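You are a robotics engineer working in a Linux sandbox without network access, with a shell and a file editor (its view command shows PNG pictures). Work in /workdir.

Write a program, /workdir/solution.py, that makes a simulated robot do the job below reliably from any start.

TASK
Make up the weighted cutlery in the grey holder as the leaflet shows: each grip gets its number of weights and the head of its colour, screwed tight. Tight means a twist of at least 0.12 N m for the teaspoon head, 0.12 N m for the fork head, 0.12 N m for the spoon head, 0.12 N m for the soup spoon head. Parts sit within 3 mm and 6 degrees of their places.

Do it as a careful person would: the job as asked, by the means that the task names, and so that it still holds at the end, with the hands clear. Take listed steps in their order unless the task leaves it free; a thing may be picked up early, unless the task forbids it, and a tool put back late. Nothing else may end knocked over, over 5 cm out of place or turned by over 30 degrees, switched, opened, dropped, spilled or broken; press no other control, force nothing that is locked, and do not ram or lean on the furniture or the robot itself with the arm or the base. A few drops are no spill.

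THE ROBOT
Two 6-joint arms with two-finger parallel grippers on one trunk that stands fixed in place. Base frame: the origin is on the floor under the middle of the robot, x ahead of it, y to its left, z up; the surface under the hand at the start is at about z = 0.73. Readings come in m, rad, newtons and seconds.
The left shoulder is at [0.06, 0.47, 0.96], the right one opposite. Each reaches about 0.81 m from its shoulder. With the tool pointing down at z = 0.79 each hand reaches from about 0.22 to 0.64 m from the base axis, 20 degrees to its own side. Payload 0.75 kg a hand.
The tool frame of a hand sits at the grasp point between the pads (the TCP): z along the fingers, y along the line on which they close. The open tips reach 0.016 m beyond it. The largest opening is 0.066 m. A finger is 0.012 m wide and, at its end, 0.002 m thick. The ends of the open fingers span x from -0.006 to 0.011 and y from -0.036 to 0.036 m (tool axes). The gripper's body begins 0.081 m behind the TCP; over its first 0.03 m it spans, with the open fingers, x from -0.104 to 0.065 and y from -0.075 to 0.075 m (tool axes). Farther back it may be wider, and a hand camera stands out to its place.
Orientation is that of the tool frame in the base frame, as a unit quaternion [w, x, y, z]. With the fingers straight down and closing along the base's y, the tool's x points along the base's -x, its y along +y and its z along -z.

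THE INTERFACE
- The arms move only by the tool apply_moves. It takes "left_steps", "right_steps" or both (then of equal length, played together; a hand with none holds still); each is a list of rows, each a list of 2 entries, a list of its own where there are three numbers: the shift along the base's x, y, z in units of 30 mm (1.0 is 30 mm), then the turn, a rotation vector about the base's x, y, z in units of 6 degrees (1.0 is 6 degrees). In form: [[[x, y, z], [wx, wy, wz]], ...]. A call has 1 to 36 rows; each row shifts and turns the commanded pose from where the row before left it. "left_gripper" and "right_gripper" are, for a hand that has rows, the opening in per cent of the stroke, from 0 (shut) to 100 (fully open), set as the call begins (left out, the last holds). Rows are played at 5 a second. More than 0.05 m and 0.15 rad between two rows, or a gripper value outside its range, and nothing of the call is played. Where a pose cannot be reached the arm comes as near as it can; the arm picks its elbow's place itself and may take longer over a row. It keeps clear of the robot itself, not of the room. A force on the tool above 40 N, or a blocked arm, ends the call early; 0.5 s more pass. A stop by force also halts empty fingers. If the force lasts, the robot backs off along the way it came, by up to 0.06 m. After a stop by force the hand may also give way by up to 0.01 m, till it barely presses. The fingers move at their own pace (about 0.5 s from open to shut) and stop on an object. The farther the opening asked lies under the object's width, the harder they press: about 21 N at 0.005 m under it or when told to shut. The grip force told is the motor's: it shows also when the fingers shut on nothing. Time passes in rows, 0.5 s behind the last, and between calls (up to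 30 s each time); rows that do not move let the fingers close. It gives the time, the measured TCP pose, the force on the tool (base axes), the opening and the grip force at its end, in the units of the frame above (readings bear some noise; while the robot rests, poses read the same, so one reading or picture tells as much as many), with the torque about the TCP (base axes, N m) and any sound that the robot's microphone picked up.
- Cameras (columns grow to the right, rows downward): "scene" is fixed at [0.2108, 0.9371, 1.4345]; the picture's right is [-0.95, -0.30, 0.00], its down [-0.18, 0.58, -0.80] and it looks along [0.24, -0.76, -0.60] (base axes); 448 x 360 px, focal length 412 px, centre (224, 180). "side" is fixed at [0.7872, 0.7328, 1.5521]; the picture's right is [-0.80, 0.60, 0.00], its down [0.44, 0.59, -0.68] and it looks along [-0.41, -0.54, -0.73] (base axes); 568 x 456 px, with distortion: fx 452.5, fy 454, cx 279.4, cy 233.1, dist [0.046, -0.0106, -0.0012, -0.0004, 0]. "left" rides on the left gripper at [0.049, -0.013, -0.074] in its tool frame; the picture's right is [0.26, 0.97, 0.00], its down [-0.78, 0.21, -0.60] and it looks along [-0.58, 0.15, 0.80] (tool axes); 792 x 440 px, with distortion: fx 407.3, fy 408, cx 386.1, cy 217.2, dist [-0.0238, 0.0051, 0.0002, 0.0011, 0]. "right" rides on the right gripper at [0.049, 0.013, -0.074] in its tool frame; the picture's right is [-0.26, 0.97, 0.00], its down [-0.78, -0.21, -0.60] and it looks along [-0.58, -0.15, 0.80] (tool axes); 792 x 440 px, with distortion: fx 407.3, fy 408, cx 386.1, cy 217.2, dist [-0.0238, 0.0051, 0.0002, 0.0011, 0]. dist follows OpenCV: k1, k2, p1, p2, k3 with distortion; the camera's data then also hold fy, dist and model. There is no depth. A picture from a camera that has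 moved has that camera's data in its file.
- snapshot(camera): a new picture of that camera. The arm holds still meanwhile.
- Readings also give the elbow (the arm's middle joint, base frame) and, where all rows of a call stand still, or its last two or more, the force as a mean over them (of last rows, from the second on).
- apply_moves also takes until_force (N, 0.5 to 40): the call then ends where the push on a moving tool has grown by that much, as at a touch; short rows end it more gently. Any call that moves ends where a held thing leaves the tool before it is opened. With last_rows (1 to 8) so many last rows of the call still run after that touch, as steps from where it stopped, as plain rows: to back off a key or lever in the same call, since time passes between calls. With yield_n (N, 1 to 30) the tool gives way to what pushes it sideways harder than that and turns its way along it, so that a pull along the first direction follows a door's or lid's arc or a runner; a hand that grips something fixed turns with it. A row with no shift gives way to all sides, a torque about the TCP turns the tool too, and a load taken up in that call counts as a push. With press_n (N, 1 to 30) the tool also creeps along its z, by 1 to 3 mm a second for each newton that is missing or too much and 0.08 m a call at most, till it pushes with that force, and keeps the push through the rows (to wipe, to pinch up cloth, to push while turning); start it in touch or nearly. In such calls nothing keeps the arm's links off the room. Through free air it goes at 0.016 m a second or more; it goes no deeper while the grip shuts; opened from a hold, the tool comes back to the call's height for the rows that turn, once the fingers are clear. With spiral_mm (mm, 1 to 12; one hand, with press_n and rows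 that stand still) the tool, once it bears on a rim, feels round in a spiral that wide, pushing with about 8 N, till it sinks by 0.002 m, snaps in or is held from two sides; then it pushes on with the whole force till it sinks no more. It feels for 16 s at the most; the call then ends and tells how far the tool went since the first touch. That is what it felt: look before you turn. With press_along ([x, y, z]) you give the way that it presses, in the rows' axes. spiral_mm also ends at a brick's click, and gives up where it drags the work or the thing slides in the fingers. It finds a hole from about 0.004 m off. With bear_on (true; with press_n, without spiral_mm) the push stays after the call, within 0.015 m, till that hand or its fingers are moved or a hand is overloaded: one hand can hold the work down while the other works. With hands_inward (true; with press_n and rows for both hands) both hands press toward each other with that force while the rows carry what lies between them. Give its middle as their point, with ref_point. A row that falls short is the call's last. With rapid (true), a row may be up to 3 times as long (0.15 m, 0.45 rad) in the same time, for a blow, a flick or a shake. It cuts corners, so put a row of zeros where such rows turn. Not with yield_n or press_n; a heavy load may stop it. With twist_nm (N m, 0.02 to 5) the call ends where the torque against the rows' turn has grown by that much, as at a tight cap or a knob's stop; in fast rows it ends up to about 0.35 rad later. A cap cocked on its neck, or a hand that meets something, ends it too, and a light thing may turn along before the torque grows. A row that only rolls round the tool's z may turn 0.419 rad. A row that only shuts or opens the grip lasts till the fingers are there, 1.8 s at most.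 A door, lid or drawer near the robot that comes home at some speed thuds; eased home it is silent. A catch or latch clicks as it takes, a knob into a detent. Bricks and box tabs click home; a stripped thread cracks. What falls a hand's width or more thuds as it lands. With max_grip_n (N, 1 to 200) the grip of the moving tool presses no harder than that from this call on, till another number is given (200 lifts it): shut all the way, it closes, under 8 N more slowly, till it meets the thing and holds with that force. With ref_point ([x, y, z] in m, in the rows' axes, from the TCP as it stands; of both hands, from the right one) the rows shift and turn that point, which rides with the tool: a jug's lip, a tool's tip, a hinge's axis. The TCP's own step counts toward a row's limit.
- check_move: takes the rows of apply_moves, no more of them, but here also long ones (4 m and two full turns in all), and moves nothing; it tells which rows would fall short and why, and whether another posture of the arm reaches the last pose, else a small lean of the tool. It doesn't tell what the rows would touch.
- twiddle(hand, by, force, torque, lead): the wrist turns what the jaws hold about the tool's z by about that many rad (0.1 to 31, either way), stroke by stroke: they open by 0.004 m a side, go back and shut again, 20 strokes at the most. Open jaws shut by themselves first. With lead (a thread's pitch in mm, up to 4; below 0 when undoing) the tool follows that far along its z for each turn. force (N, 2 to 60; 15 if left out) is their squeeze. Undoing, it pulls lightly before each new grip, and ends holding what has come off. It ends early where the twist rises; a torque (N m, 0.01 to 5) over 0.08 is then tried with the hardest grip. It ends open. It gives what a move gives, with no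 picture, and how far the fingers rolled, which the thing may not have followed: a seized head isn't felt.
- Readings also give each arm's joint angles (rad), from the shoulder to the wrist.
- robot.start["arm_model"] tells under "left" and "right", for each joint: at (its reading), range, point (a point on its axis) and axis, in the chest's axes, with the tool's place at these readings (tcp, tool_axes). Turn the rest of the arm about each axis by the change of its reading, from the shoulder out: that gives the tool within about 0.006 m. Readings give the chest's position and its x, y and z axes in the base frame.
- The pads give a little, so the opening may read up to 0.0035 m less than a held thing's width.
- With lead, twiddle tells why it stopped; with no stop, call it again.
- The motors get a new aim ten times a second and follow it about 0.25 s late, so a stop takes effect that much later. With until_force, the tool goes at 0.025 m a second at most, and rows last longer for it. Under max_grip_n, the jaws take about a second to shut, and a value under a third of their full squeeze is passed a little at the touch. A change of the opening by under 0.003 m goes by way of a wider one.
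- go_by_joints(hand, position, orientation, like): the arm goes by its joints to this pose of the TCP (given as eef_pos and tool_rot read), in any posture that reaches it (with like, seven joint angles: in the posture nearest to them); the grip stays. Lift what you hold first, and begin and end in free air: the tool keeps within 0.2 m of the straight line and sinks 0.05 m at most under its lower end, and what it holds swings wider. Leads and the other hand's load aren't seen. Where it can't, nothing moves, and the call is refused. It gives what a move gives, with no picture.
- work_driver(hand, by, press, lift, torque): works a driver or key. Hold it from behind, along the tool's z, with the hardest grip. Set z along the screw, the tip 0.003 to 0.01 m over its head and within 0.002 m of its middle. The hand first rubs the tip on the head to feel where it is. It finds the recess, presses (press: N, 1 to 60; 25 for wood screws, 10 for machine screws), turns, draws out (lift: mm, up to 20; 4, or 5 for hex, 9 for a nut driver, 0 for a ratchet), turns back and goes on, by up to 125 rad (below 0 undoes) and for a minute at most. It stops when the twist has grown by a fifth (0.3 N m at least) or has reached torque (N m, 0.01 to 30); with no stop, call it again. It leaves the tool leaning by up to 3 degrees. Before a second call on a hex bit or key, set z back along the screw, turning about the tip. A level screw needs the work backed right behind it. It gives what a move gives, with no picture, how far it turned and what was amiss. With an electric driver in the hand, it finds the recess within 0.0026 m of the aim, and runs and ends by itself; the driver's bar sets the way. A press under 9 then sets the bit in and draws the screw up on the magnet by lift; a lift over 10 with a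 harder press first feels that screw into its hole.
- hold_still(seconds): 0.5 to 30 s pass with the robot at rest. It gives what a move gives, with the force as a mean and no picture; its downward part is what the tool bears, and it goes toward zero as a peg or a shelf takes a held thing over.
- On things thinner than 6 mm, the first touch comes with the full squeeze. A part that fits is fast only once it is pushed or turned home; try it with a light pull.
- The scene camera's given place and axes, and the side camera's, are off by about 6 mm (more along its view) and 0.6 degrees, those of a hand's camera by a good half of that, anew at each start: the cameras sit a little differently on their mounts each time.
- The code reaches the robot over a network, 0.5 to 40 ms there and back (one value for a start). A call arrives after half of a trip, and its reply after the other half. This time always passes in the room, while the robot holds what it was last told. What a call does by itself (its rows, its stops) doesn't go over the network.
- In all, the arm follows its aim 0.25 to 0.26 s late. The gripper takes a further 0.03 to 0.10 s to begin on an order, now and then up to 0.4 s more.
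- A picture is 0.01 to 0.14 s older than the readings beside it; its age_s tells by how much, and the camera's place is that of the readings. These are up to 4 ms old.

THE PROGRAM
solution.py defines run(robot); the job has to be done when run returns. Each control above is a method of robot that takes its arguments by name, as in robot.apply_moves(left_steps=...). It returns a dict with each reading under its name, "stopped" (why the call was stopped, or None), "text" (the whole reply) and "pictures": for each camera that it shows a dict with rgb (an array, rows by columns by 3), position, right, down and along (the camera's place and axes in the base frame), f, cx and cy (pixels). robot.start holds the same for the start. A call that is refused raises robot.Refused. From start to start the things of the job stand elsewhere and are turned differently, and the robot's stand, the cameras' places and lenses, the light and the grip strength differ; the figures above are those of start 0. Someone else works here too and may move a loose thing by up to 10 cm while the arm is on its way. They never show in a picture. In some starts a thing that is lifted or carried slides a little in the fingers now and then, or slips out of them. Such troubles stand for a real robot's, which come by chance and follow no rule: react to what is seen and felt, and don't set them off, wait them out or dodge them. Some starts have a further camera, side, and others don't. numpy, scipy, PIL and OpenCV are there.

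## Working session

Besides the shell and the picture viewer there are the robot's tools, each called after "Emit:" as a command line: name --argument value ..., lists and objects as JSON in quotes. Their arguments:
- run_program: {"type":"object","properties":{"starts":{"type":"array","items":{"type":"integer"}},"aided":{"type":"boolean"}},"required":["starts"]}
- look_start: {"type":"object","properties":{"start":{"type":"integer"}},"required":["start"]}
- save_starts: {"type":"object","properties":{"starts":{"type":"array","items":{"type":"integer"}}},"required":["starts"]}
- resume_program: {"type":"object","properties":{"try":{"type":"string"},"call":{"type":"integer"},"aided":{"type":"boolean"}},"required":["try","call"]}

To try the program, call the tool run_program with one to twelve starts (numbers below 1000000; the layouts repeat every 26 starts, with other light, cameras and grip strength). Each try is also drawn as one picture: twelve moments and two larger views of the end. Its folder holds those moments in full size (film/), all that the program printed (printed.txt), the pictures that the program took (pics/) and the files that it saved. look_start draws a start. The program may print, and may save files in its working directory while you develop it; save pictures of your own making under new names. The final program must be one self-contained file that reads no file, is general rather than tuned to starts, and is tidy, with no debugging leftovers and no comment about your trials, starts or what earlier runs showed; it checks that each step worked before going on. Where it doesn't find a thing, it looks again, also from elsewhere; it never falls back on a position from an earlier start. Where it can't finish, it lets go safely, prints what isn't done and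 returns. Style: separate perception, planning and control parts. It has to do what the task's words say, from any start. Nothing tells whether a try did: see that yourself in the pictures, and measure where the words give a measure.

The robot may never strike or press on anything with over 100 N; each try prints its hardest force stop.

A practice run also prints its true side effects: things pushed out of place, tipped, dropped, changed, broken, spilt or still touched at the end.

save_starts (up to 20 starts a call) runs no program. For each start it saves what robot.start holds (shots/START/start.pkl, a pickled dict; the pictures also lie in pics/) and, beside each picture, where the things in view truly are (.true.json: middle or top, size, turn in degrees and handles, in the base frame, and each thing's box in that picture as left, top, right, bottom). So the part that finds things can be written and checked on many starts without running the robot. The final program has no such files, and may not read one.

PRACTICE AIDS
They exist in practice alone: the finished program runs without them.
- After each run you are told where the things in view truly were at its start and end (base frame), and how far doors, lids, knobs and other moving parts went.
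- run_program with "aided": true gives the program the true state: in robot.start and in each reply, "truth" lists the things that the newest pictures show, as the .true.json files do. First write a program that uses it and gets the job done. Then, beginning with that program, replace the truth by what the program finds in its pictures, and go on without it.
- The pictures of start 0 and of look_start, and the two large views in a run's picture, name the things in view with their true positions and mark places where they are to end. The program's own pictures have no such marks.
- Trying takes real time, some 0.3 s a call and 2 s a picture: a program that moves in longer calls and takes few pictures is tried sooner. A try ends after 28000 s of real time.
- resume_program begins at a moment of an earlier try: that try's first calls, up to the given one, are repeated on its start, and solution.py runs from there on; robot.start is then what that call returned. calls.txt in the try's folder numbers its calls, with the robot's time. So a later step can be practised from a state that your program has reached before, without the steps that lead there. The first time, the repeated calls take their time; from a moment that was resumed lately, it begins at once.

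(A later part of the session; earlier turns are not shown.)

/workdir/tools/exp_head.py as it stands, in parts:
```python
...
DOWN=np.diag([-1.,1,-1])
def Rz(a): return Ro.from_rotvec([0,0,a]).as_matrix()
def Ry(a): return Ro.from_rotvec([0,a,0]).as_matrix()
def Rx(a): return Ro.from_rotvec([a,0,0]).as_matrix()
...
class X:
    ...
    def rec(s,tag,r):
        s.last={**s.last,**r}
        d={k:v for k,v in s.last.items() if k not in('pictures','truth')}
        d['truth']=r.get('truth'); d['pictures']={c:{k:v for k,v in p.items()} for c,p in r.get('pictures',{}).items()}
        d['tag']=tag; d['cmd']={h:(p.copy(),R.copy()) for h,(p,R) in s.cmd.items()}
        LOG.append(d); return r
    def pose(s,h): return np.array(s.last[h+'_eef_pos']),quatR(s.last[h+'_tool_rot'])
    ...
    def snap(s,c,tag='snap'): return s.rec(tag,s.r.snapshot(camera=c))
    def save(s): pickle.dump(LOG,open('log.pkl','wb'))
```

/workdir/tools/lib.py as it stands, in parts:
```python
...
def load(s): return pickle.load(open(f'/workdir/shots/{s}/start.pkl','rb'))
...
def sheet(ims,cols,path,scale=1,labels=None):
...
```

View /workdir/tmp/a.png

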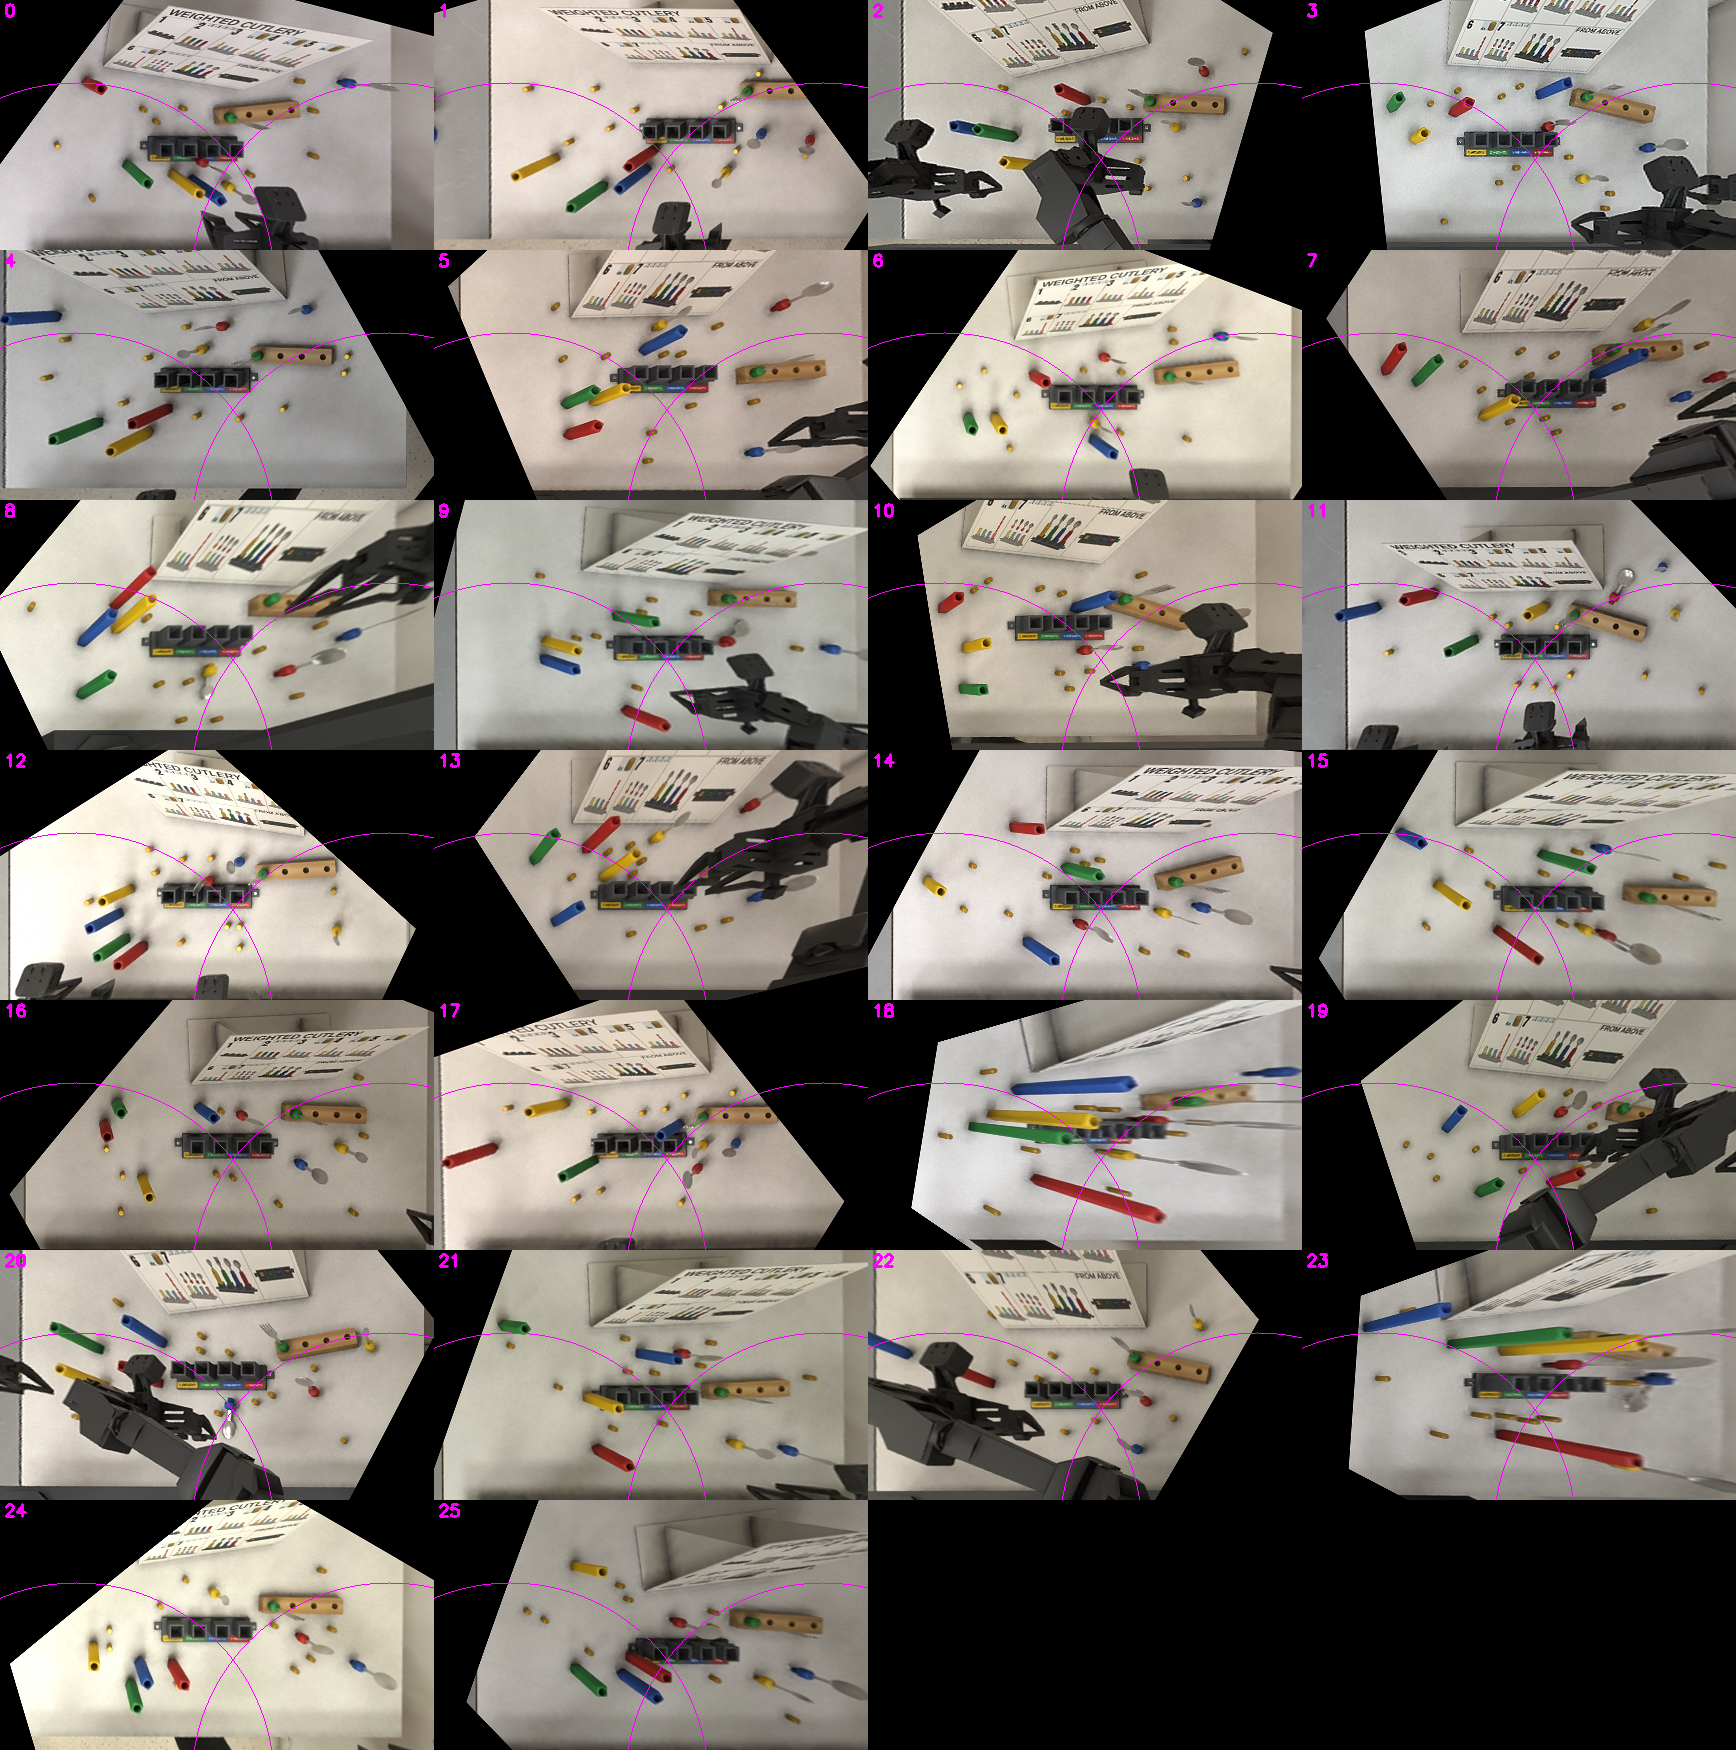

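```bash
cd /workdir
python3 -c "
import sys; sys.path.insert(0,'tools')
from lib import *
from scipy.spatial.transform import Rotation as Ro
np.set_printoptions(precision=4,suppress=True,linewidth=200)
L=pickle.load(open('runs/003_start0/log.pkl','rb'))
def fk(m,q):
    R=np.eye(3);t=np.zeros(3);P=[];A=[]
    for i in range(7):
        a=np.array(m['axis'][i]);p=np.array(m['point'][i]);P.append(R@p+t);A.append(R@a)
        if i==2: continue
        Ri=Ro.from_rotvec(a/np.linalg.norm(a)*(q[i]-m['at'][i])).as_matrix()
        t=R@(p-Ri@p)+t;R=R@Ri
    return R@np.array(m['tcp'])+t,R@np.array(m['tool_axes']).T,np.array(P),np.array(A)
for s in (0,1):
  for h in('left','right'):
    m=load(s)['arm_model'][h]; p,R,P,A=fk(m,np.zeros(7)); print(h,p,R.ravel()); print(np.c_[P,A]) if s==0 else print(P[3],P[5],P[6])
m=L[0]['arm_model']['left']
for d in L[-24:]:
    if d['tag']!='snap' or 'left' not in d['pictures']: continue
    p,R,_,_=fk(m,d['left_joint angles']); q=d['left_tool_rot']; Rr=Ro.from_quat([*q[1:],q[0]]).as_matrix()
    c=d['pictures']['left']; Rc=np.array([c['right'],c['down'],c['along']]).T
    print((p+[0,0,.96]-d['left_eef_pos'])*1000,Ro.from_matrix(R@Rr.T).as_rotvec()*57.3, Rr.T@(c['position']-d['left_eef_pos']), Ro.from_matrix(Rr.T@Rc).as_rotvec())
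for s in range(0,26,3):
  d=load(s)
  for h in ('left','right'):
    c=d['pictures'][h]; Rc=np.array([c['right'],c['down'],c['along']]).T; Rr=np.array(d['arm_model'][h]['tool_axes']).T
    print(s,h,Rr.T@(c['position']-d[h+'_eef_pos']), Ro.from_matrix(Rr.T@Rc).as_rotvec(),c['f'],c['cx'],c['cy'],c['dist'][0])
"
```

```text
left [0.1195 0.47   0.7998] [ 1.      0.0008 -0.0008 -0.0008  1.      0.      0.0007 -0.0001  1.    ]
[[ 0.06    0.47   -0.0481  0.      0.     -1.    ]
 [ 0.06    0.47   -0.     -0.      1.      0.    ]
 [ 0.06    0.47    0.      0.      0.      0.    ]
 [ 0.1195  0.47    0.3    -0.      1.      0.    ]
 [ 0.1195  0.47    0.5    -0.0001 -0.     -1.    ]
 [ 0.1195  0.47    0.6001  0.0001  0.9999  0.    ]
 [ 0.1196  0.47    0.7048  0.     -0.     -1.    ]]
right [ 0.1195 -0.47    0.7997] [ 1.     -0.0008 -0.0008  0.0009  1.      0.0001  0.0009 -0.0001  1.    ]
[[ 0.06   -0.47   -0.048   0.      0.      1.    ]
 [ 0.06   -0.47    0.     -0.0001  1.      0.    ]
 [ 0.06   -0.47    0.      0.      0.      0.    ]
 [ 0.1195 -0.47    0.3    -0.0001  1.     -0.    ]
 [ 0.1196 -0.47    0.5001  0.0001 -0.      1.    ]
 [ 0.1195 -0.47    0.6     0.      1.     -0.    ]
 [ 0.1195 -0.47    0.7048 -0.      0.0001  1.    ]]
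left [0.1196 0.47   0.7997] [ 1.      0.0009 -0.0006 -0.0009  1.     -0.      0.0005  0.0001  1.    ]
[0.1196 0.47   0.3   ] [0.1197 0.47   0.5999] [0.1196 0.47   0.7046]
right [ 0.1194 -0.4699  0.7997] [ 1.     -0.0006 -0.0008  0.0007  1.     -0.      0.0009 -0.      1.    ]
[ 0.1195 -0.4699  0.3   ] [ 0.1195 -0.47    0.6   ] [ 0.1196 -0.47    0.7047]
[0.0767 0.1736 0.3601] [-0.0246 -0.0664  0.045 ] [ 0.0474 -0.0128 -0.0748] [-0.5439 -0.4187  1.2631]
[-0.1315 -0.1913 -0.1754] [-0.0151  0.0585 -0.0449] [ 0.0478 -0.0129 -0.0751] [-0.5438 -0.4183  1.2647]
[0.2623 0.1327 0.4463] [-0.0452  0.0138  0.1104] [ 0.0476 -0.0126 -0.0753] [-0.543  -0.417   1.2632]
[-0.187   0.124   0.1515] [ 0.0162 -0.0346 -0.0058] [ 0.0479 -0.012  -0.0749] [-0.5443 -0.4177  1.2634]
[-0.4834 -0.2098 -0.8428] [0.0816 0.0091 0.0299] [ 0.0478 -0.0136 -0.0746] [-0.5437 -0.4202  1.263 ]
[ 0.1395 -0.1479  0.3529] [-0.1586 -0.0546 -0.0026] [ 0.0485 -0.0141 -0.0748] [-0.5423 -0.4184  1.2653]
[-0.0517  0.1188 -0.0748] [-0.0584 -0.0287  0.0275] [ 0.049  -0.0118 -0.0746] [-0.5453 -0.4184  1.2636]
[-0.5381 -0.1067  0.1428] [-0.0552 -0.011  -0.1289] [ 0.0476 -0.0125 -0.0748] [-0.5445 -0.4197  1.2649]
[-0.4753 -0.491   0.2313] [ 0.0454 -0.0747 -0.0609] [ 0.0477 -0.0128 -0.0747] [-0.5454 -0.4168  1.2648]
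[-0.059   0.3986 -0.0847] [-0.0739 -0.023   0.0501] [ 0.0472 -0.0123 -0.0741] [-0.5438 -0.4191  1.2623]
[ 0.0442  0.1842 -0.2559] [-0.0952 -0.0854 -0.0254] [ 0.0475 -0.0121 -0.0735] [-0.5448 -0.4203  1.2641]
0 left [ 0.0475 -0.0129 -0.0746] [-0.5441 -0.4181  1.2637] 407.3 386.1 217.2 -0.0238
0 right [ 0.048   0.0133 -0.0748] [-0.4485 -0.5821  1.7588] 407.3 386.1 217.2 -0.0238
3 left [ 0.0476 -0.0129 -0.0746] [-0.5445 -0.4188  1.2646] 407.3 386.1 217.2 -0.0238
3 right [ 0.048   0.0135 -0.0748] [-0.449  -0.5818  1.7598] 407.3 386.1 217.2 -0.0238
6 left [ 0.0489 -0.0118 -0.0746] [-0.5437 -0.4185  1.2642] 407.3 386.1 217.2 -0.0238
6 right [ 0.0491  0.013  -0.0747] [-0.4483 -0.5821  1.7593] 407.3 386.1 217.2 -0.0238
9 left [ 0.048  -0.0119 -0.0745] [-0.5455 -0.4179  1.2646] 407.3 386.1 217.2 -0.0238
9 right [ 0.0484  0.0134 -0.0748] [-0.4497 -0.5812  1.76  ] 407.3 386.1 217.2 -0.0238
12 left [ 0.0498 -0.0128 -0.0745] [-0.5446 -0.4178  1.2646] 407.3 386.1 217.2 -0.0238
12 right [ 0.049   0.013  -0.0745] [-0.4491 -0.5816  1.7598] 407.3 386.1 217.2 -0.0238
15 left [ 0.0477 -0.0139 -0.0745] [-0.5451 -0.4189  1.2637] 407.3 386.1 217.2 -0.0238
15 right [ 0.0481  0.0128 -0.0747] [-0.4495 -0.5825  1.7589] 407.3 386.1 217.2 -0.0238
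18 left [ 0.0496 -0.0129 -0.0745] [-0.5442 -0.4176  1.2637] 407.3 386.1 217.2 -0.0238
18 right [ 0.0491  0.0124 -0.0744] [-0.4487 -0.5816  1.7586] 407.3 386.1 217.2 -0.0238
21 left [ 0.049  -0.0115 -0.0748] [-0.5444 -0.4185  1.2642] 407.3 386.1 217.2 -0.0238
21 right [ 0.0493  0.0133 -0.0749] [-0.4492 -0.582   1.7591] 407.3 386.1 217.2 -0.0238
24 left [ 0.0489 -0.0117 -0.0748] [-0.5413 -0.4179  1.2622] 407.3 386.1 217.2 -0.0238
24 right [ 0.0489  0.0134 -0.0746] [-0.4456 -0.5823  1.7566] 407.3 386.1 217.2 -0.0238
```

```bash
cd /workdir; cat > tools/exp_kin.py <<'E'
SIGN={'left':-1,'right':1}
SH={'left':np.array([0.06,0.47,0.96]),'right':np.array([0.06,-0.47,0.96])}
LO=np.array([-3.054,-1.815,0.035,-3.054,-1.83,-3.054]); HI=np.array([3.054,1.2217,3.106,3.054,2.199,3.054])
def fk(h,q):
    s=SIGN[h]; R0=Rz(s*q[0]); R1=R0@Ry(q[1]); R2=R1@Ry(q[2]); R=R2@Rz(s*q[3])@Ry(q[4])@Rz(s*q[5])
    return SH[h]+R1@[0.0595,0,0.3]+R2@[0,0,0.3]+R[:,2]*0.1997,R
def ik(h,p,R):
    s=SIGN[h]; w=np.array(p)-0.1997*R[:,2]-SH[h]; a=np.arctan2(w[1],w[0]); r=np.hypot(w[0],w[1]); d=np.linalg.norm(w)
    l1=np.hypot(.0595,.3); o=np.arctan2(.0595,.3); l2=.3
    c=(d*d-l1*l1-l2*l2)/(2*l1*l2)
    if c>0.96: return None
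    e=np.arccos(c); q1=np.arctan2(r,w[2])-np.arctan2(l2*np.sin(e),l1+l2*c)-o; q2=e+o
    M=(Rz(a)@Ry(q1+q2)).T@R
    q4=np.arccos(np.clip(M[2,2],-1,1)); q3=np.arctan2(M[1,2],M[0,2]); q5=np.arctan2(M[2,1],-M[2,0])
    q=np.array([s*a,q1,q2,s*q3,q4,s*q5])
    return q if np.all(q>LO+.08) and np.all(q<HI-.08) else None
def toolR(az,tilt,roll=0): return Rz(az)@Ry(-tilt)@DOWN@Rz(roll)
def joints(x,h): return np.delete(np.array(x.last[h+'_joint angles']),2)
def goj(x,h,q,tag='goj',tail=1,**kw):
    q0=ik(h,*x.cmd[h]); q0=joints(x,h) if q0 is None else q0
    n=2
    while True:
        P=[x.cmd[h]]+[fk(h,q0+(q-q0)*k/n) for k in range(1,n+1)]
        rows=[[(b[0]-a[0])/0.03,Ro.from_matrix(b[1]@a[1].T).as_rotvec()/(6*D)] for a,b in zip(P,P[1:])]
        if max(np.linalg.norm(r[0]) for r in rows)<1.5 and max(np.linalg.norm(r[1]) for r in rows)<1.35: break
        n+=1
    rows=[[list(a),list(b)] for a,b in rows]+[[[0,0,0],[0,0,0]]]*tail
    x.cmd[h]=P[-1]
    if 'grip' in kw: kw[h+'_gripper']=kw.pop('grip')
    for i in range(0,len(rows),36):
        r=x.rec(tag,x.r.apply_moves(**{h+'_steps':rows[i:i+36]},**kw))
        if r['stopped'] or 'out of reach' in r['text']:
            print('STOP',r['stopped'],r['text'][:200]); x.cmd[h]=x.pose(h); break
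    return r
E
cat tools/exp_head.py tools/exp_kin.py - > solution.py <<'E'
def run(robot):
    x=X(robot); rng=np.random.default_rng(1)
    CAMP=np.array([.049,0,-.074])
    try:
        for h,o in(('left','right'),('right','left')):
            s=-SIGN[h]
            goj(x,o,ik(o,[0.25,-s*0.55,1.05],toolR(0,0)))
            n=0
            while n<22:
                p=np.array([rng.uniform(.25,.52),s*rng.uniform(-.08,.35),rng.uniform(.93,1.08)])
                R=toolR(rng.uniform(-100,100)*D,rng.uniform(-25,25)*D)@Rx(rng.uniform(-15,15)*D)
                q=ik(h,p,R)
                if q is None or q[4]<.4: continue
                c=p+R@CAMP; al=R@[-.58,s*.15,.8]; hit=c+al*(0.73-c[2])/al[2]
                if al[2]>-.55 or np.linalg.norm(hit[:2]-[.52,.05*s])>.12: continue
                goj(x,h,q,grip=100 if n%2 else 0,tail=2); x.snap(h); n+=1
                if n%5==0:
                    for d in (.06,-.06):
                        goj(x,h,q+d); goj(x,h,q,tail=2); x.snap(h)
    finally:
        x.save()
E
```

```text
(no output)
```

Emit:
run_program --starts '[22,12]' --aided true

```text
start 22: the program ran to its end; ended at 163 s after 138 calls; force stops 0; side effects: none; picture: runs/004_start22/film.png
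truly, at the start (base frame, m): cutlery grip middle [0.288, 0.464, 0.784], turned 11.0 degrees; grip weight middle [0.387, 0.222, 0.74], turned 126.0 degrees; cutlery grip middle [0.347, 0.439, 0.784], turned 170.0 degrees; grip weight middle [0.558, 0.258, 0.74], turned 94.0 degrees; grip weight middle [0.386, 0.013, 0.74], turned -153.0 degrees; cutlery grip middle [0.589, 0.576, 0.784], turned 129.0 degrees; grip weight middle [0.58, 0.139, 0.74], turned 34.0 degrees; grip weight middle [0.394, -0.216, 0.74], turned -42.0 degrees; grip weight middle [0.511, 0.179, 0.74], turned 72.0 degrees; cutlery grip middle [0.501, 0.329, 0.784], turned -103.0 degrees; grip weight middle [0.354, 0.104, 0.74], turned -35.0 degrees; grip weight middle [0.444, 0.498, 0.74], turned -36.0 degrees; grip weight middle [0.533, 0.017, 0.74], turned -93.0 degrees; grip weight middle [0.7, 0.315, 0.74], turned -168.0 degrees; teaspoon head middle [0.662, -0.296, 0.781], turned 0.0 degrees; fork head middle [0.563, -0.115, 0.799], turned -102.0 degrees
truly, at the end (base frame, m): cutlery grip middle [0.288, 0.464, 0.784], turned 11.0 degrees; grip weight middle [0.387, 0.222, 0.74], turned 126.0 degrees; cutlery grip middle [0.347, 0.439, 0.784], turned 170.0 degrees; grip weight middle [0.558, 0.258, 0.74], turned 94.0 degrees; grip weight middle [0.386, 0.013, 0.74], turned -153.0 degrees; cutlery grip middle [0.589, 0.576, 0.784], turned 129.0 degrees; grip weight middle [0.58, 0.139, 0.74], turned 34.0 degrees; grip weight middle [0.394, -0.216, 0.74], turned -42.0 degrees; grip weight middle [0.511, 0.179, 0.74], turned 72.0 degrees; cutlery grip middle [0.501, 0.329, 0.784], turned -103.0 degrees; grip weight middle [0.354, 0.104, 0.74], turned -35.0 degrees; grip weight middle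 [0.444, 0.498, 0.74], turned -36.0 degrees; grip weight middle [0.533, 0.017, 0.74], turned -93.0 degrees; grip weight middle [0.7, 0.315, 0.74], turned -168.0 degrees; teaspoon head middle [0.662, -0.296, 0.781], turned 0.0 degrees; fork head middle [0.563, -0.115, 0.799], turned -102.0 degrees

start 12: the program ran to its end; ended at 160 s after 138 calls; force stops 0; side effects: none; picture: runs/004_start12/film.png
truly, at the start (base frame, m): cutlery grip middle [0.48, 0.31, 0.784], turned -62.0 degrees; grip weight middle [0.573, 0.147, 0.74], turned 90.0 degrees; cutlery grip middle [0.332, 0.323, 0.784], turned -168.0 degrees; grip weight middle [0.577, 0.062, 0.74], turned 2.0 degrees; grip weight middle [0.479, -0.304, 0.74], turned -70.0 degrees; cutlery grip middle [0.407, 0.344, 0.784], turned 110.0 degrees; grip weight middle [0.532, 0.228, 0.74], turned 63.0 degrees; grip weight middle [0.373, 0.013, 0.74], turned 79.0 degrees; grip weight middle [0.601, 0.247, 0.74], turned -53.0 degrees; cutlery grip middle [0.309, 0.269, 0.784], turned -89.0 degrees; grip weight middle [0.374, -0.024, 0.74], turned -91.0 degrees; grip weight middle [0.324, 0.151, 0.74], turned 26.0 degrees; grip weight middle [0.309, -0.024, 0.74], turned 79.0 degrees; grip weight middle [0.444, 0.428, 0.74], turned 100.0 degrees; teaspoon head middle [0.365, -0.313, 0.781], turned 42.0 degrees; fork head middle [0.535, -0.098, 0.799], turned -86.0 degrees
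truly, at the end (base frame, m): cutlery grip middle [0.48, 0.31, 0.784], turned -62.0 degrees; grip weight middle [0.573, 0.147, 0.74], turned 90.0 degrees; cutlery grip middle [0.332, 0.323, 0.784], turned -168.0 degrees; grip weight middle [0.577, 0.062, 0.74], turned 2.0 degrees; grip weight middle [0.479, -0.304, 0.74], turned -70.0 degrees; cutlery grip middle [0.407, 0.344, 0.784], turned 110.0 degrees; grip weight middle [0.532, 0.228, 0.74], turned 63.0 degrees; grip weight middle [0.373, 0.013, 0.74], turned 79.0 degrees; grip weight middle [0.601, 0.247, 0.74], turned -53.0 degrees; cutlery grip middle [0.309, 0.269, 0.784], turned -89.0 degrees; grip weight middle [0.374, -0.024, 0.74], turned -91.0 degrees; grip weight middle [0.324, 0.151, 0.74], turned 26.0 degrees; grip weight middle [0.309, -0.024, 0.74], turned 79.0 degrees; grip weight middle [0.444, 0.428, 0.74], turned 100.0 degrees; teaspoon head middle [0.365, -0.313, 0.781], turned 42.0 degrees; fork head middle [0.535, -0.098, 0.799], turned -86.0 degrees
```

```bash
cd /workdir; python3 -c "
import sys; sys.path.insert(0,'tools')
from lib import *
L=pickle.load(open('runs/004_start22/log.pkl','rb'))
P=[list(d['pictures'].values())[0]['rgb'] for d in L if d['tag']=='snap']
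print(len(P))
sheet(P[0:4]+P[8:12]+P[30:34]+P[38:42],4,'tmp/a.png',0.55)
"
```

```text
60
```

View /workdir/tmp/a.png

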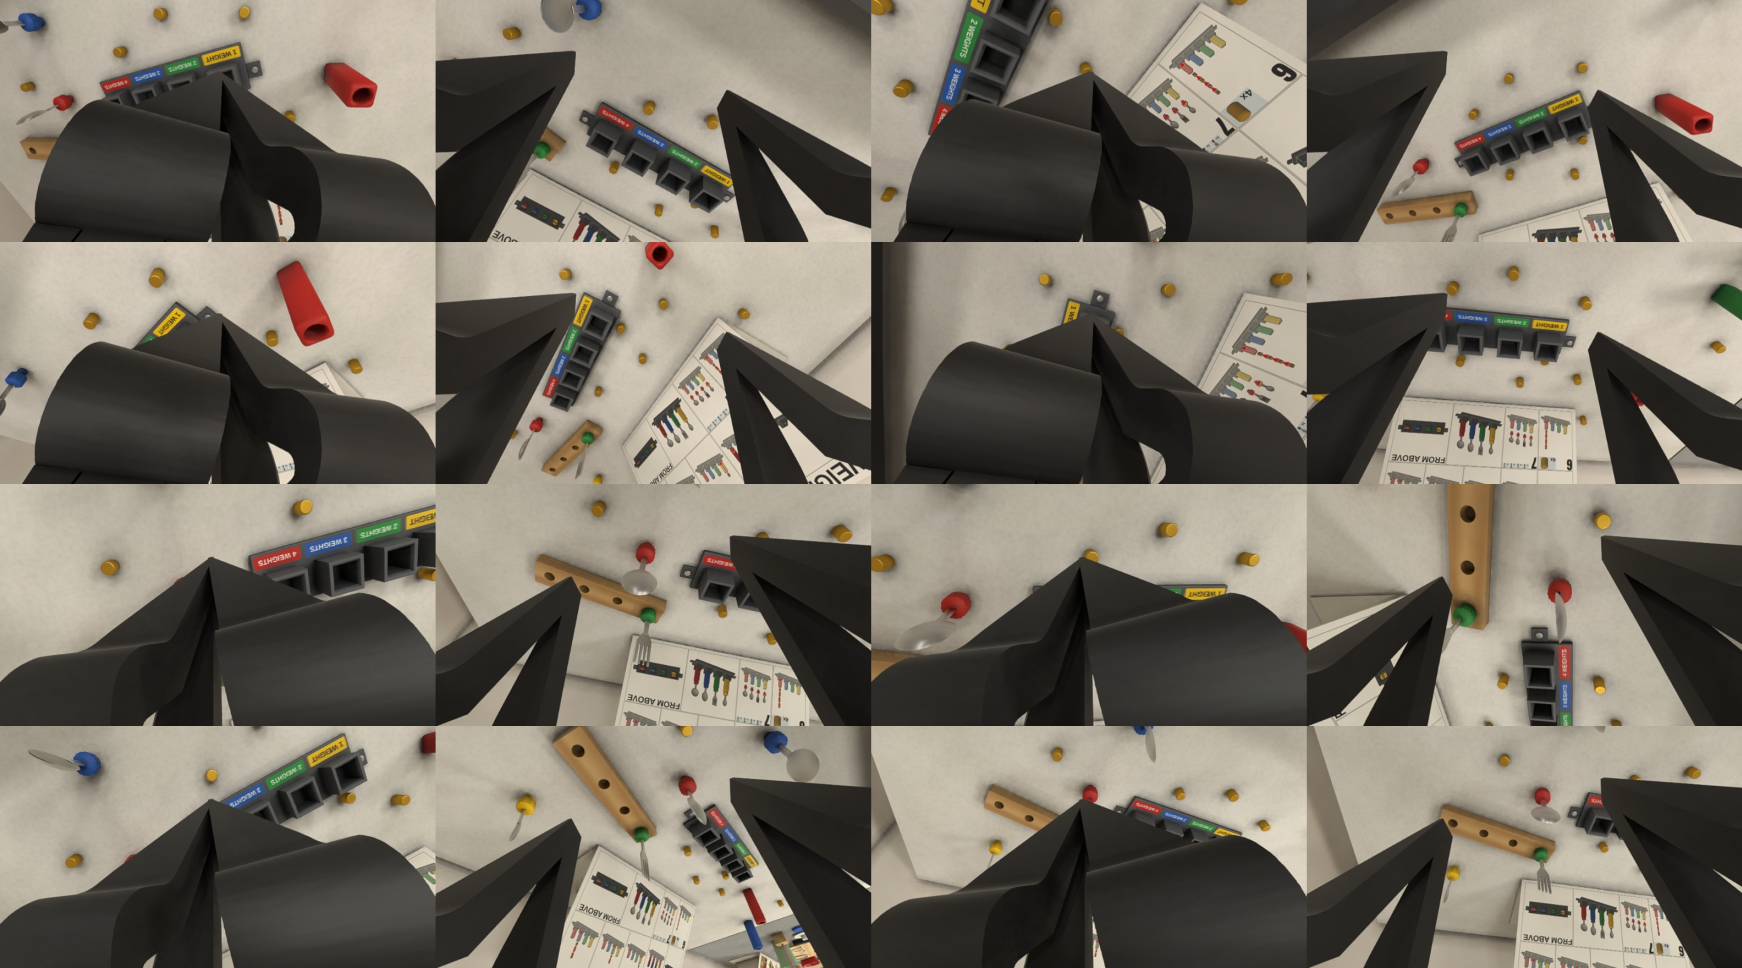

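```bash
cd /workdir; cat > tools/ba.py <<'E'
import sys; sys.path.insert(0,'/workdir/tools')
from lib import *
from scipy.spatial.transform import Rotation as Ro
from scipy.optimize import least_squares
from scipy.sparse import lil_matrix
import scipy.sparse as sp, scipy.sparse.linalg as spl
np.set_printoptions(precision=2,suppress=True,linewidth=200)
def norm_pts(p,uv):
    K=np.array([[p['f'],0,p['cx']],[0,p['fy'],p['cy']],[0,0,1]])
    return cv2.undistortPoints(np.asarray(uv,float).reshape(-1,1,2)+OFF,K,np.array(p['dist'])).reshape(-1,2)
OFF=float(os.environ.get('OFF',0))
def views(run):
    L=pickle.load(open(run+'/log.pkl','rb')); V=[]
    for d in L:
        for h,p in d['pictures'].items():
            if h in('left','right'):
                V.append(dict(h=h,p=p,d=d,R=Ro.from_matrix(np.array([p['right'],p['down'],p['along']]).T).as_matrix(),t=np.array(p['position'])))
    return V,L
def blobs(p):
    im=p['rgb'].astype(np.float32); hsv=cv2.cvtColor(p['rgb'],cv2.COLOR_RGB2HSV)
    m=((hsv[...,0]>12)&(hsv[...,0]<30)&(hsv[...,1]>140)&(hsv[...,2]>50)).astype(np.uint8)
    m=cv2.morphologyEx(m,cv2.MORPH_CLOSE,np.ones((3,3)))
    n,lab,st,c=cv2.connectedComponentsWithStats(m); out=[]
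    for i in range(1,n):
        if st[i,4]<80 or st[i,4]>3000 or st[i,0]<2 or st[i,1]<2 or st[i,0]+st[i,2]>790 or st[i,1]+st[i,3]>438: continue
        b=(lab==i).astype(np.uint8); ring=cv2.dilate(b,np.ones((7,7)))-cv2.dilate(b,np.ones((5,5)))
        if (hsv[...,2][ring>0]<75).mean()>.03: continue
        if max(st[i,2:4])>1.7*min(st[i,2:4]): continue
        hull=cv2.convexHull(np.argwhere(b)[:,::-1].astype(np.int32)); b[:]=0; cv2.fillConvexPoly(b,hull,1)
        out.append((np.argwhere(b).mean(0)[::-1],b.sum()))
    return out
def run_ba(run):
    V,L=views(run); sift=cv2.SIFT_create(2500,contrastThreshold=0.02)
    W=np.array([t['centre'] for t in L[0]['truth'] if t['name']=='grip weight'])
    for v in V:
        g=cv2.cvtColor(v['p']['rgb'],cv2.COLOR_RGB2GRAY)
        k,d=sift.detectAndCompute(g,None); v['uv']=np.array([a.pt for a in k])-.25; v['des']=d; v['n']=norm_pts(v['p'],v['uv'])
        v['b']=blobs(v['p']); v['bn']=norm_pts(v['p'],[b[0] for b in v['b']]) if v['b'] else np.zeros((0,2))
    bf=cv2.BFMatcher(); par={}
    def find(a):
        while par.setdefault(a,a)!=a: a=par[a]
        return a
    for i,a in enumerate(V):
        for j in range(i):
            b=V[j]; m=[x for x,y in bf.knnMatch(a['des'],b['des'],2) if x.distance<.7*y.distance and np.linalg.norm(a['uv'][x.queryIdx]-b['uv'][x.trainIdx])>.01]
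            if len(m)<12: continue
            ia=np.array([x.queryIdx for x in m]); ib=np.array([x.trainIdx for x in m])
            E,ok=cv2.findEssentialMat(a['n'][ia],b['n'][ib],np.eye(3),cv2.RANSAC,0.999,0.7/407)
            if ok is None or ok.sum()<12: continue
            for u,w in zip(ia[ok.ravel()>0],ib[ok.ravel()>0]): par[find((i,u))]=find((j,w))
    tr={}
    for a in list(par): tr.setdefault(find(a),[]).append(a)
    X=[];obs=[]
    for t in tr.values():
        if len(t)<3 or len({i for i,_ in t})<len(t): continue
        A=np.zeros((3,3));B=np.zeros(3);ds=[]
        for i,u in t:
            d=V[i]['R']@np.r_[V[i]['n'][u],1]; d/=np.linalg.norm(d); M=np.eye(3)-np.outer(d,d); A+=M;B+=M@V[i]['t'];ds.append(d)
        if np.min(np.array(ds)@np.array(ds).T)>.97: continue
        x=np.linalg.solve(A,B)
        if not(.68<x[2]<1.0 and .2<x[0]<.95): continue
        if max(np.arccos(np.clip(d@(x-V[i]['t'])/np.linalg.norm(x-V[i]['t']),-1,1)) for d,(i,_) in zip(ds,t))>.15: continue
        obs+=[(i,len(X),*V[i]['n'][u]) for i,u in t]; X.append(x)
    nX=len(X); X=np.r_[np.array(X),W]; base=np.array(obs)
    R=np.array([v['R'] for v in V]); T=np.array([v['t'] for v in V]); R0=R.copy();T0=T.copy(); nV=len(V)
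    for it in range(40):
        ob=[base]
        gate=40 if it<12 else 15 if it<20 else 5
        for i,v in enumerate(V):
            c=(X[nX:]-T[i])@R[i]; n=c[:,:2]/c[:,2:]
            for b,bb in zip(v['bn'],v['b']):
                e=np.linalg.norm(n-b,axis=1)*407+1e3*(c[:,2]<0); k=e.argmin(); ex=0.016*0.021*(407/c[k,2])**2
                if e[k]<gate and .6<bb[1]/ex<1.7: ob.append([[i,nX+k,*b]])
        o=np.concatenate(ob); I=o[:,0].astype(int);J=o[:,1].astype(int)
        c=np.einsum('nij,ni->nj',R[I],X[J]-T[I]); r=(c[:,:2]/c[:,2:]-o[:,2:])*407
        sc=max(0.6,10*.8**it); w=1/np.sqrt(1+(r**2).sum(1)/sc**2)/.4
        Jc=np.zeros((len(o),2,3));Jc[:,0,0]=Jc[:,1,1]=1/c[:,2];Jc[:,:,2]=-c[:,:2]/c[:,2:]**2;Jc*=407*w[:,None,None]
        JX=Jc@R[I].transpose(0,2,1); JW=np.cross(JX,(X[J]-T[I])[:,None,:])
        rows=np.repeat(np.arange(2*len(o)),9); cols=np.concatenate([I[:,None]*6+np.arange(6),nV*6+J[:,None]*3+np.arange(3)],1)
        A=sp.csr_matrix((np.concatenate([JW,-JX,JX],2).ravel(),(rows,np.repeat(cols,2,0).ravel())),shape=(2*len(o),nV*6+3*len(X)))
        pw=np.r_[np.tile([1/.1]*3+[1/.03]*3,nV),np.full(3*nX,1/.3),np.tile([1/.0003,1/.0003,1/.0001],len(W))]
        pr=np.r_[np.c_[Ro.from_matrix(R@R0.transpose(0,2,1)).as_rotvec(),T-T0].ravel(),np.zeros(3*nX),(X[nX:]-W).ravel()]
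        H=(A.T@A+sp.diags(pw**2)).tocsc(); d=-spl.spsolve(H,A.T@(r*w[:,None]).ravel()+pw**2*pr)
        dc=d[:nV*6].reshape(-1,6); R=Ro.from_rotvec(dc[:,:3]).as_matrix()@R; T=T+dc[:,3:]; X=X+d[nV*6:].reshape(-1,3)
    e=np.linalg.norm(r,axis=1); print('tracks',nX,'med',np.median(e),'weights',np.median(e[J>=nX]),(J>=nX).sum())
    Hd=H.toarray(); S=Hd[:nV*6,:nV*6]-Hd[:nV*6,nV*6:]@np.linalg.solve(Hd[nV*6:,nV*6:],Hd[nV*6:,:nV*6]); C=np.linalg.inv(S)
    for i,v in enumerate(V):
        v['Rt']=R[i];v['tt']=T[i];v['nobs']=((I==i)&(e<1)).sum(); v['C']=C[6*i:6*i+6,6*i:6*i+6]
        for k in('des','uv','n'): v.pop(k)
    pickle.dump((V,X),open('/workdir/tmp/ba_'+os.path.basename(run)+'.pkl','wb'))
    return V
if __name__=='__main__':
  for run in sys.argv[1:]:
    V=run_ba(run)
    for v in V[::int(os.environ.get('STEP',1))]:
        d=v['d'];h=v['h']; dR=v['Rt']@v['R'].T; tcp=np.array(d[h+'_eef_pos']); q=d[h+'_tool_rot']; Rt=Ro.from_quat([*q[1:],q[0]]).as_matrix()
        w=Ro.from_matrix(dR).as_rotvec()*57.3
        print(h[0],'%3d'%v['nobs'],np.delete(d[h+'_joint angles'],2),'rot',w,'tool',Rt.T@w,'dtcp',(v['tt']+dR@(tcp-v['t'])-tcp)*1000,'sd%.1f'%(np.sqrt(np.trace(v['C'][3:,3:]))*1000))
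E
time python3 tools/ba.py runs/004_start22
```

```text
tracks 565 med 0.20202631668573673 weights 0.16341107461217944 222
r 117 [1.1  0.54 0.93 0.   1.69 1.09] rot [-1.35 -4.76 -0.83] tool [ 1.37 -4.74  0.91] dtcp [ 4.86  2.57 -8.55] sd0.9
l   3 [0.24 0.13 1.55 0.   1.47 0.23] rot [-0.3   0.25  4.85] tool [ 0.37  0.27 -4.85] dtcp [-0.59  1.93 -5.37] sd7.0
l  34 [ 0.51  0.35  1.28  0.22  1.63 -0.14] rot [1.04 0.69 4.69] tool [ 0.05  0.07 -4.85] dtcp [-1.54 -0.71 -4.33] sd2.0
l  59 [1.13 0.42 1.32 0.11 1.19 1.23] rot [0.44 1.47 4.75] tool [-0.48  0.25 -4.96] dtcp [ 1.98  1.82 -5.53] sd0.9
l  45 [ 0.63  0.52  1.21 -0.17  1.31 -0.69] rot [-0.65  0.07  4.84] tool [ 0.33  0.31 -4.87] dtcp [-0.2  -0.87 -4.15] sd0.9
l  30 [ 0.77  0.3   1.25  0.17  1.8  -0.  ] rot [1.42 0.14 4.57] tool [ 0.07  0.33 -4.77] dtcp [-0.91  0.15 -4.95] sd1.3
l  14 [1.06 0.54 0.98 0.01 1.62 1.14] rot [0.53 0.96 4.82] tool [-0.57  0.88 -4.83] dtcp [ 3.9   1.4  -3.54] sd1.7
l  13 [1.06 0.58 0.97 0.02 1.63 1.14] rot [0.66 0.78 4.86] tool [-0.6   0.83 -4.86] dtcp [ 3.47  1.22 -3.6 ] sd2.3
l  14 [1.06 0.54 0.98 0.01 1.62 1.14] rot [0.67 0.98 4.91] tool [-0.72  0.85 -4.92] dtcp [ 4.27  0.59 -3.85] sd1.9
l  48 [ 1.    0.53  1.01 -0.07  1.79 -0.21] rot [ 0.64 -0.72  4.69] tool [ 0.08  0.48 -4.76] dtcp [-0.39  0.25 -5.2 ] sd1.1
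l  13 [ 0.36  0.04  2.    0.14  0.95 -0.89] rot [-0.51  1.03  5.  ] tool [ 0.2   0.07 -5.13] dtcp [-1.15 -2.01 -4.11] sd2.7
l  73 [ 0.39  0.4   1.   -0.08  1.79 -1.02] rot [ 0.19 -0.18  4.82] tool [ 0.27  0.15 -4.82] dtcp [-1.3  -2.36 -4.13] sd1.3
l  30 [ 0.64  0.67  0.81 -0.17  1.93 -1.03] rot [ 0.47 -8.47  5.41] tool [-6.57  0.08 -7.62] dtcp [-32.59  -3.72 -29.94] sd1.5
l 144 [ 1.05  0.23  1.46 -0.07  1.41  0.83] rot [0.05 0.24 4.91] tool [-0.4   0.36 -4.89] dtcp [ 1.09  1.43 -5.61] sd0.8
l 140 [ 1.05  0.23  1.47 -0.07  1.42  0.84] rot [0.12 0.23 4.92] tool [-0.4   0.39 -4.9 ] dtcp [ 1.21  1.28 -5.21] sd0.8
l 149 [ 1.05  0.2   1.46 -0.07  1.4   0.83] rot [-0.02  0.48  4.9 ] tool [-0.38  0.44 -4.89] dtcp [ 1.5   1.23 -4.76] sd0.8
l  20 [0.81 0.   1.76 0.09 1.24 0.59] rot [0.05 1.15 4.79] tool [-0.15  0.4  -4.91] dtcp [ 0.65  1.35 -4.72] sd1.4
l 140 [ 0.97  0.04  1.95 -0.11  0.79  1.05] rot [-0.86  1.56  4.72] tool [-0.49  0.29 -5.01] dtcp [ 1.85  1.78 -4.27] sd0.8
l  82 [ 0.54  0.39  0.98 -0.07  1.7  -1.2 ] rot [-0.29  0.01  4.81] tool [ 0.18  0.15 -4.82] dtcp [-2.25 -2.   -4.33] sd1.4
l  64 [ 0.97  0.12  1.76 -0.26  1.36 -0.06] rot [-0.27 -0.75  4.84] tool [ 0.07  0.57 -4.87] dtcp [ 0.22  0.43 -4.86] sd0.9
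l   2 [ 0.77  0.54  1.09 -0.02  1.85 -0.19] rot [ -9.59 -14.26  10.17] tool [ -2.53 -16.49 -10.98] dtcp [-68.65  17.07 -18.19] sd38.7
l   2 [ 0.77  0.56  1.1  -0.02  1.85 -0.19] rot [ 2.63 -6.93 10.41] tool [ -3.    -2.44 -12.18] dtcp [ -8.58  28.   -28.62] sd36.6
l   5 [ 0.77  0.54  1.07 -0.02  1.86 -0.19] rot [ 0.18 -2.04  4.51] tool [-0.26 -1.2  -4.8 ] dtcp [-5.7   4.74 -7.85] sd5.0
l  89 [ 0.63 -0.    1.7  -0.09  1.34 -0.96] rot [-0.49  0.19  4.88] tool [ 0.24  0.15 -4.9 ] dtcp [-1.93 -1.53 -5.05] sd0.9
l  26 [ 0.54  0.23  1.25  0.12  1.73 -0.37] rot [0.69 0.68 4.7 ] tool [ 0.19  0.3  -4.79] dtcp [-0.45 -1.26 -4.35] sd3.5
l  77 [ 1.21  0.78  0.67 -0.06  1.8   0.62] rot [ 0.51 -0.33  4.81] tool [-0.35  0.53 -4.81] dtcp [ 1.71  0.44 -4.85] sd0.8
l  41 [ 0.82  0.35  1.4   0.08  1.45 -0.33] rot [0.7  0.34 4.81] tool [ 0.14  0.31 -4.86] dtcp [-0.77  0.01 -5.05] sd1.3
l  53 [ 0.71  0.27  1.52 -0.25  1.42 -1.  ] rot [-0.37 -1.02  4.83] tool [ 0.13  0.17 -4.94] dtcp [-2.76 -0.46 -5.94] sd0.9
l  54 [ 0.71  0.27  1.55 -0.25  1.41 -1.  ] rot [-0.4  -1.07  4.84] tool [ 0.12  0.11 -4.97] dtcp [-2.91 -0.38 -6.15] sd1.0
l  71 [ 0.71  0.25  1.52 -0.26  1.41 -1.01] rot [-0.54 -0.9   4.82] tool [ 0.18  0.14 -4.93] dtcp [-2.51 -0.28 -5.77] sd1.0
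l  78 [ 1.07  0.36  1.37 -0.27  1.57 -0.28] rot [-0.37 -1.19  4.65] tool [ 0.01  0.42 -4.8 ] dtcp [-0.47  0.93 -5.98] sd1.2
l 124 [ 1.32  0.51  1.07 -0.32  1.37  1.64] rot [-1.1   0.9   4.63] tool [-0.67  0.17 -4.79] dtcp [ 2.79  2.05 -4.46] sd1.0
r  16 [0.64 0.59 1.18 0.4  1.51 0.57] rot [-3.84 -3.77  0.67] tool [ 4.06 -3.59 -0.25] dtcp [ -2.68   0.65 -17.35] sd4.2
r 104 [ 0.98  0.21  1.58 -0.1   1.35  0.57] rot [-1.76 -4.38  0.85] tool [ 3.38 -3.32 -0.74] dtcp [ 8.7   4.22 -5.76] sd0.9
r   7 [0.85 0.79 0.81 0.35 1.63 0.54] rot [-2.94 -3.73  0.04] tool [ 3.93 -2.66  0.25] dtcp [  1.95   3.   -16.94] sd4.2
r   6 [ 0.67  0.42  1.44 -0.19  1.31 -0.98] rot [-1.24 -3.22  1.37] tool [ 3.24  1.54 -0.94] dtcp [  8.45   0.83 -13.87] sd7.6
r   4 [ 0.66  0.08  1.86 -0.19  1.2  -0.57] rot [31.95 -6.04  4.15] tool [ -2.72 -32.67   0.39] dtcp [  22.35 -110.2   -50.88] sd4.9
r   4 [ 0.65  0.07  1.87 -0.19  1.2  -0.57] rot [-2.75 -5.35  0.69] tool [ 5.95  1.11 -0.26] dtcp [  3.21   6.45 -15.06] sd15.3
r   1 [ 0.65  0.05  1.86 -0.19  1.19 -0.58] rot [ 0.05 -2.14 -0.1 ] tool [ 2.03 -0.59  0.36] dtcp [ 7.8  -0.17  7.4 ] sd46.0
r  16 [ 1.    0.38  1.41 -0.33  1.63 -0.47] rot [-1.78 -4.95  0.9 ] tool [5.06 1.41 0.93] dtcp [ 7.85  6.91 -4.12] sd1.8
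r  28 [0.77 0.81 0.61 0.45 1.72 1.04] rot [-3.31 -3.8  -1.09] tool [ 2.12 -4.62  0.86] dtcp [ -2.4    2.96 -17.49] sd1.5
r  72 [ 0.28  0.03  1.71  0.28  1.3  -0.91] rot [-4.62 -1.35  0.59] tool [ 2.98  3.67 -1.07] dtcp [  2.21   2.58 -10.41] sd1.5
r  15 [ 0.95 -0.16  1.85 -0.07  1.32  0.37] rot [-1.74 -4.31  0.39] tool [ 3.76 -2.61 -0.87] dtcp [ 9.78  3.85 -6.28] sd2.0
r 104 [0.75 0.06 1.52 0.08 1.57 0.3 ] rot [-3.09 -3.86 -0.36] tool [ 4.45 -2.15  0.36] dtcp [ 6.92  1.65 -9.22] sd1.1
r 109 [0.75 0.08 1.52 0.08 1.58 0.31] rot [-3.14 -3.87 -0.24] tool [ 4.48 -2.17  0.37] dtcp [ 6.86  1.17 -9.7 ] sd1.4
r 120 [0.75 0.06 1.51 0.07 1.57 0.3 ] rot [-3.03 -3.81 -0.38] tool [ 4.37 -2.14  0.28] dtcp [ 6.98  1.24 -9.33] sd1.1
r   6 [0.76 0.51 1.18 0.04 1.09 2.5 ] rot [ 2.13 -3.09  1.18] tool [-2.24  2.9  -1.44] dtcp [  2.94 -15.07  -6.69] sd17.9
r  32 [ 0.59  0.01  1.9   0.29  1.23 -0.7 ] rot [-3.76 -2.55  1.45] tool [ 3.51  2.88 -1.45] dtcp [  3.32   2.79 -12.21] sd1.1
r   8 [0.54 0.76 0.72 0.39 1.96 0.57] rot [-4.39 -1.75 -0.68] tool [ 3.82 -1.77  2.23] dtcp [  3.38   1.38 -17.81] sd6.7
r  60 [ 1.07  0.87  0.58 -0.1   1.5   1.89] rot [-1.4  -4.44 -1.  ] tool [-2.29 -4.17  0.24] dtcp [ 0.91  3.55 -6.43] sd1.0
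r  44 [ 1.07  0.66  1.01 -0.2   1.36  0.86] rot [-1.23 -4.53  0.29] tool [ 2.18 -4.13 -0.57] dtcp [ 5.25  6.27 -3.18] sd0.8
r  37 [ 1.07  0.67  1.02 -0.2   1.36  0.86] rot [-1.18 -4.47  0.41] tool [ 2.09 -4.09 -0.61] dtcp [ 5.76  6.03 -3.19] sd0.9
r  34 [ 1.07  0.64  1.01 -0.2   1.36  0.85] rot [-1.18 -4.46  0.19] tool [ 2.14 -4.05 -0.59] dtcp [ 5.51  6.35 -2.61] sd0.8
r  78 [ 0.85 -0.07  1.94  0.    1.23 -0.16] rot [-2.39 -3.77  1.23] tool [ 4.41  0.04 -1.42] dtcp [ 8.97  4.55 -7.83] sd0.9
r  16 [ 0.98  0.34  1.53 -0.1   1.14  1.23] rot [-1.26 -3.26  1.26] tool [ 0.35 -3.33 -1.63] dtcp [ 9.3   3.46 -4.61] sd2.0
r  37 [ 0.44  0.08  1.67  0.21  1.29 -1.09] rot [-4.31 -2.02  0.72] tool [ 2.15  4.13 -1.21] dtcp [ 4.05  3.65 -9.34] sd1.7
r  27 [ 1.13  0.59  1.14 -0.1   1.14  1.06] rot [-0.97 -4.47  0.57] tool [ 1.18 -4.13 -1.66] dtcp [ 2.73  7.99 -5.39] sd1.4
r  48 [0.99 0.55 1.11 0.01 1.63 0.32] rot [-2.11 -4.6   0.03] tool [ 4.48 -2.26  0.68] dtcp [ 5.52  4.36 -9.19] sd0.8
r  43 [1.   0.55 1.12 0.01 1.63 0.32] rot [-2.06 -4.6   0.12] tool [ 4.45 -2.28  0.64] dtcp [ 5.93  3.98 -9.35] sd0.8
r  56 [0.99 0.52 1.1  0.01 1.63 0.31] rot [-2.   -4.52 -0.05] tool [ 4.37 -2.22  0.6 ] dtcp [ 5.87  3.77 -9.03] sd0.8
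r   5 [ 0.34 -0.06  1.7   0.25  1.42 -0.7 ] rot [4.82 8.16 6.04] tool [-10.59   0.89  -3.68] dtcp [ 71.12 -70.3   16.62] sd6.1
r 138 [0.94 0.46 1.2  0.06 1.45 0.68] rot [-2.18 -4.31  0.05] tool [ 3.16 -3.63 -0.27] dtcp [ 5.12  3.29 -9.6 ] sd0.7
real	9m7.006s
user	8m29.759s
sys	0m6.085s
```

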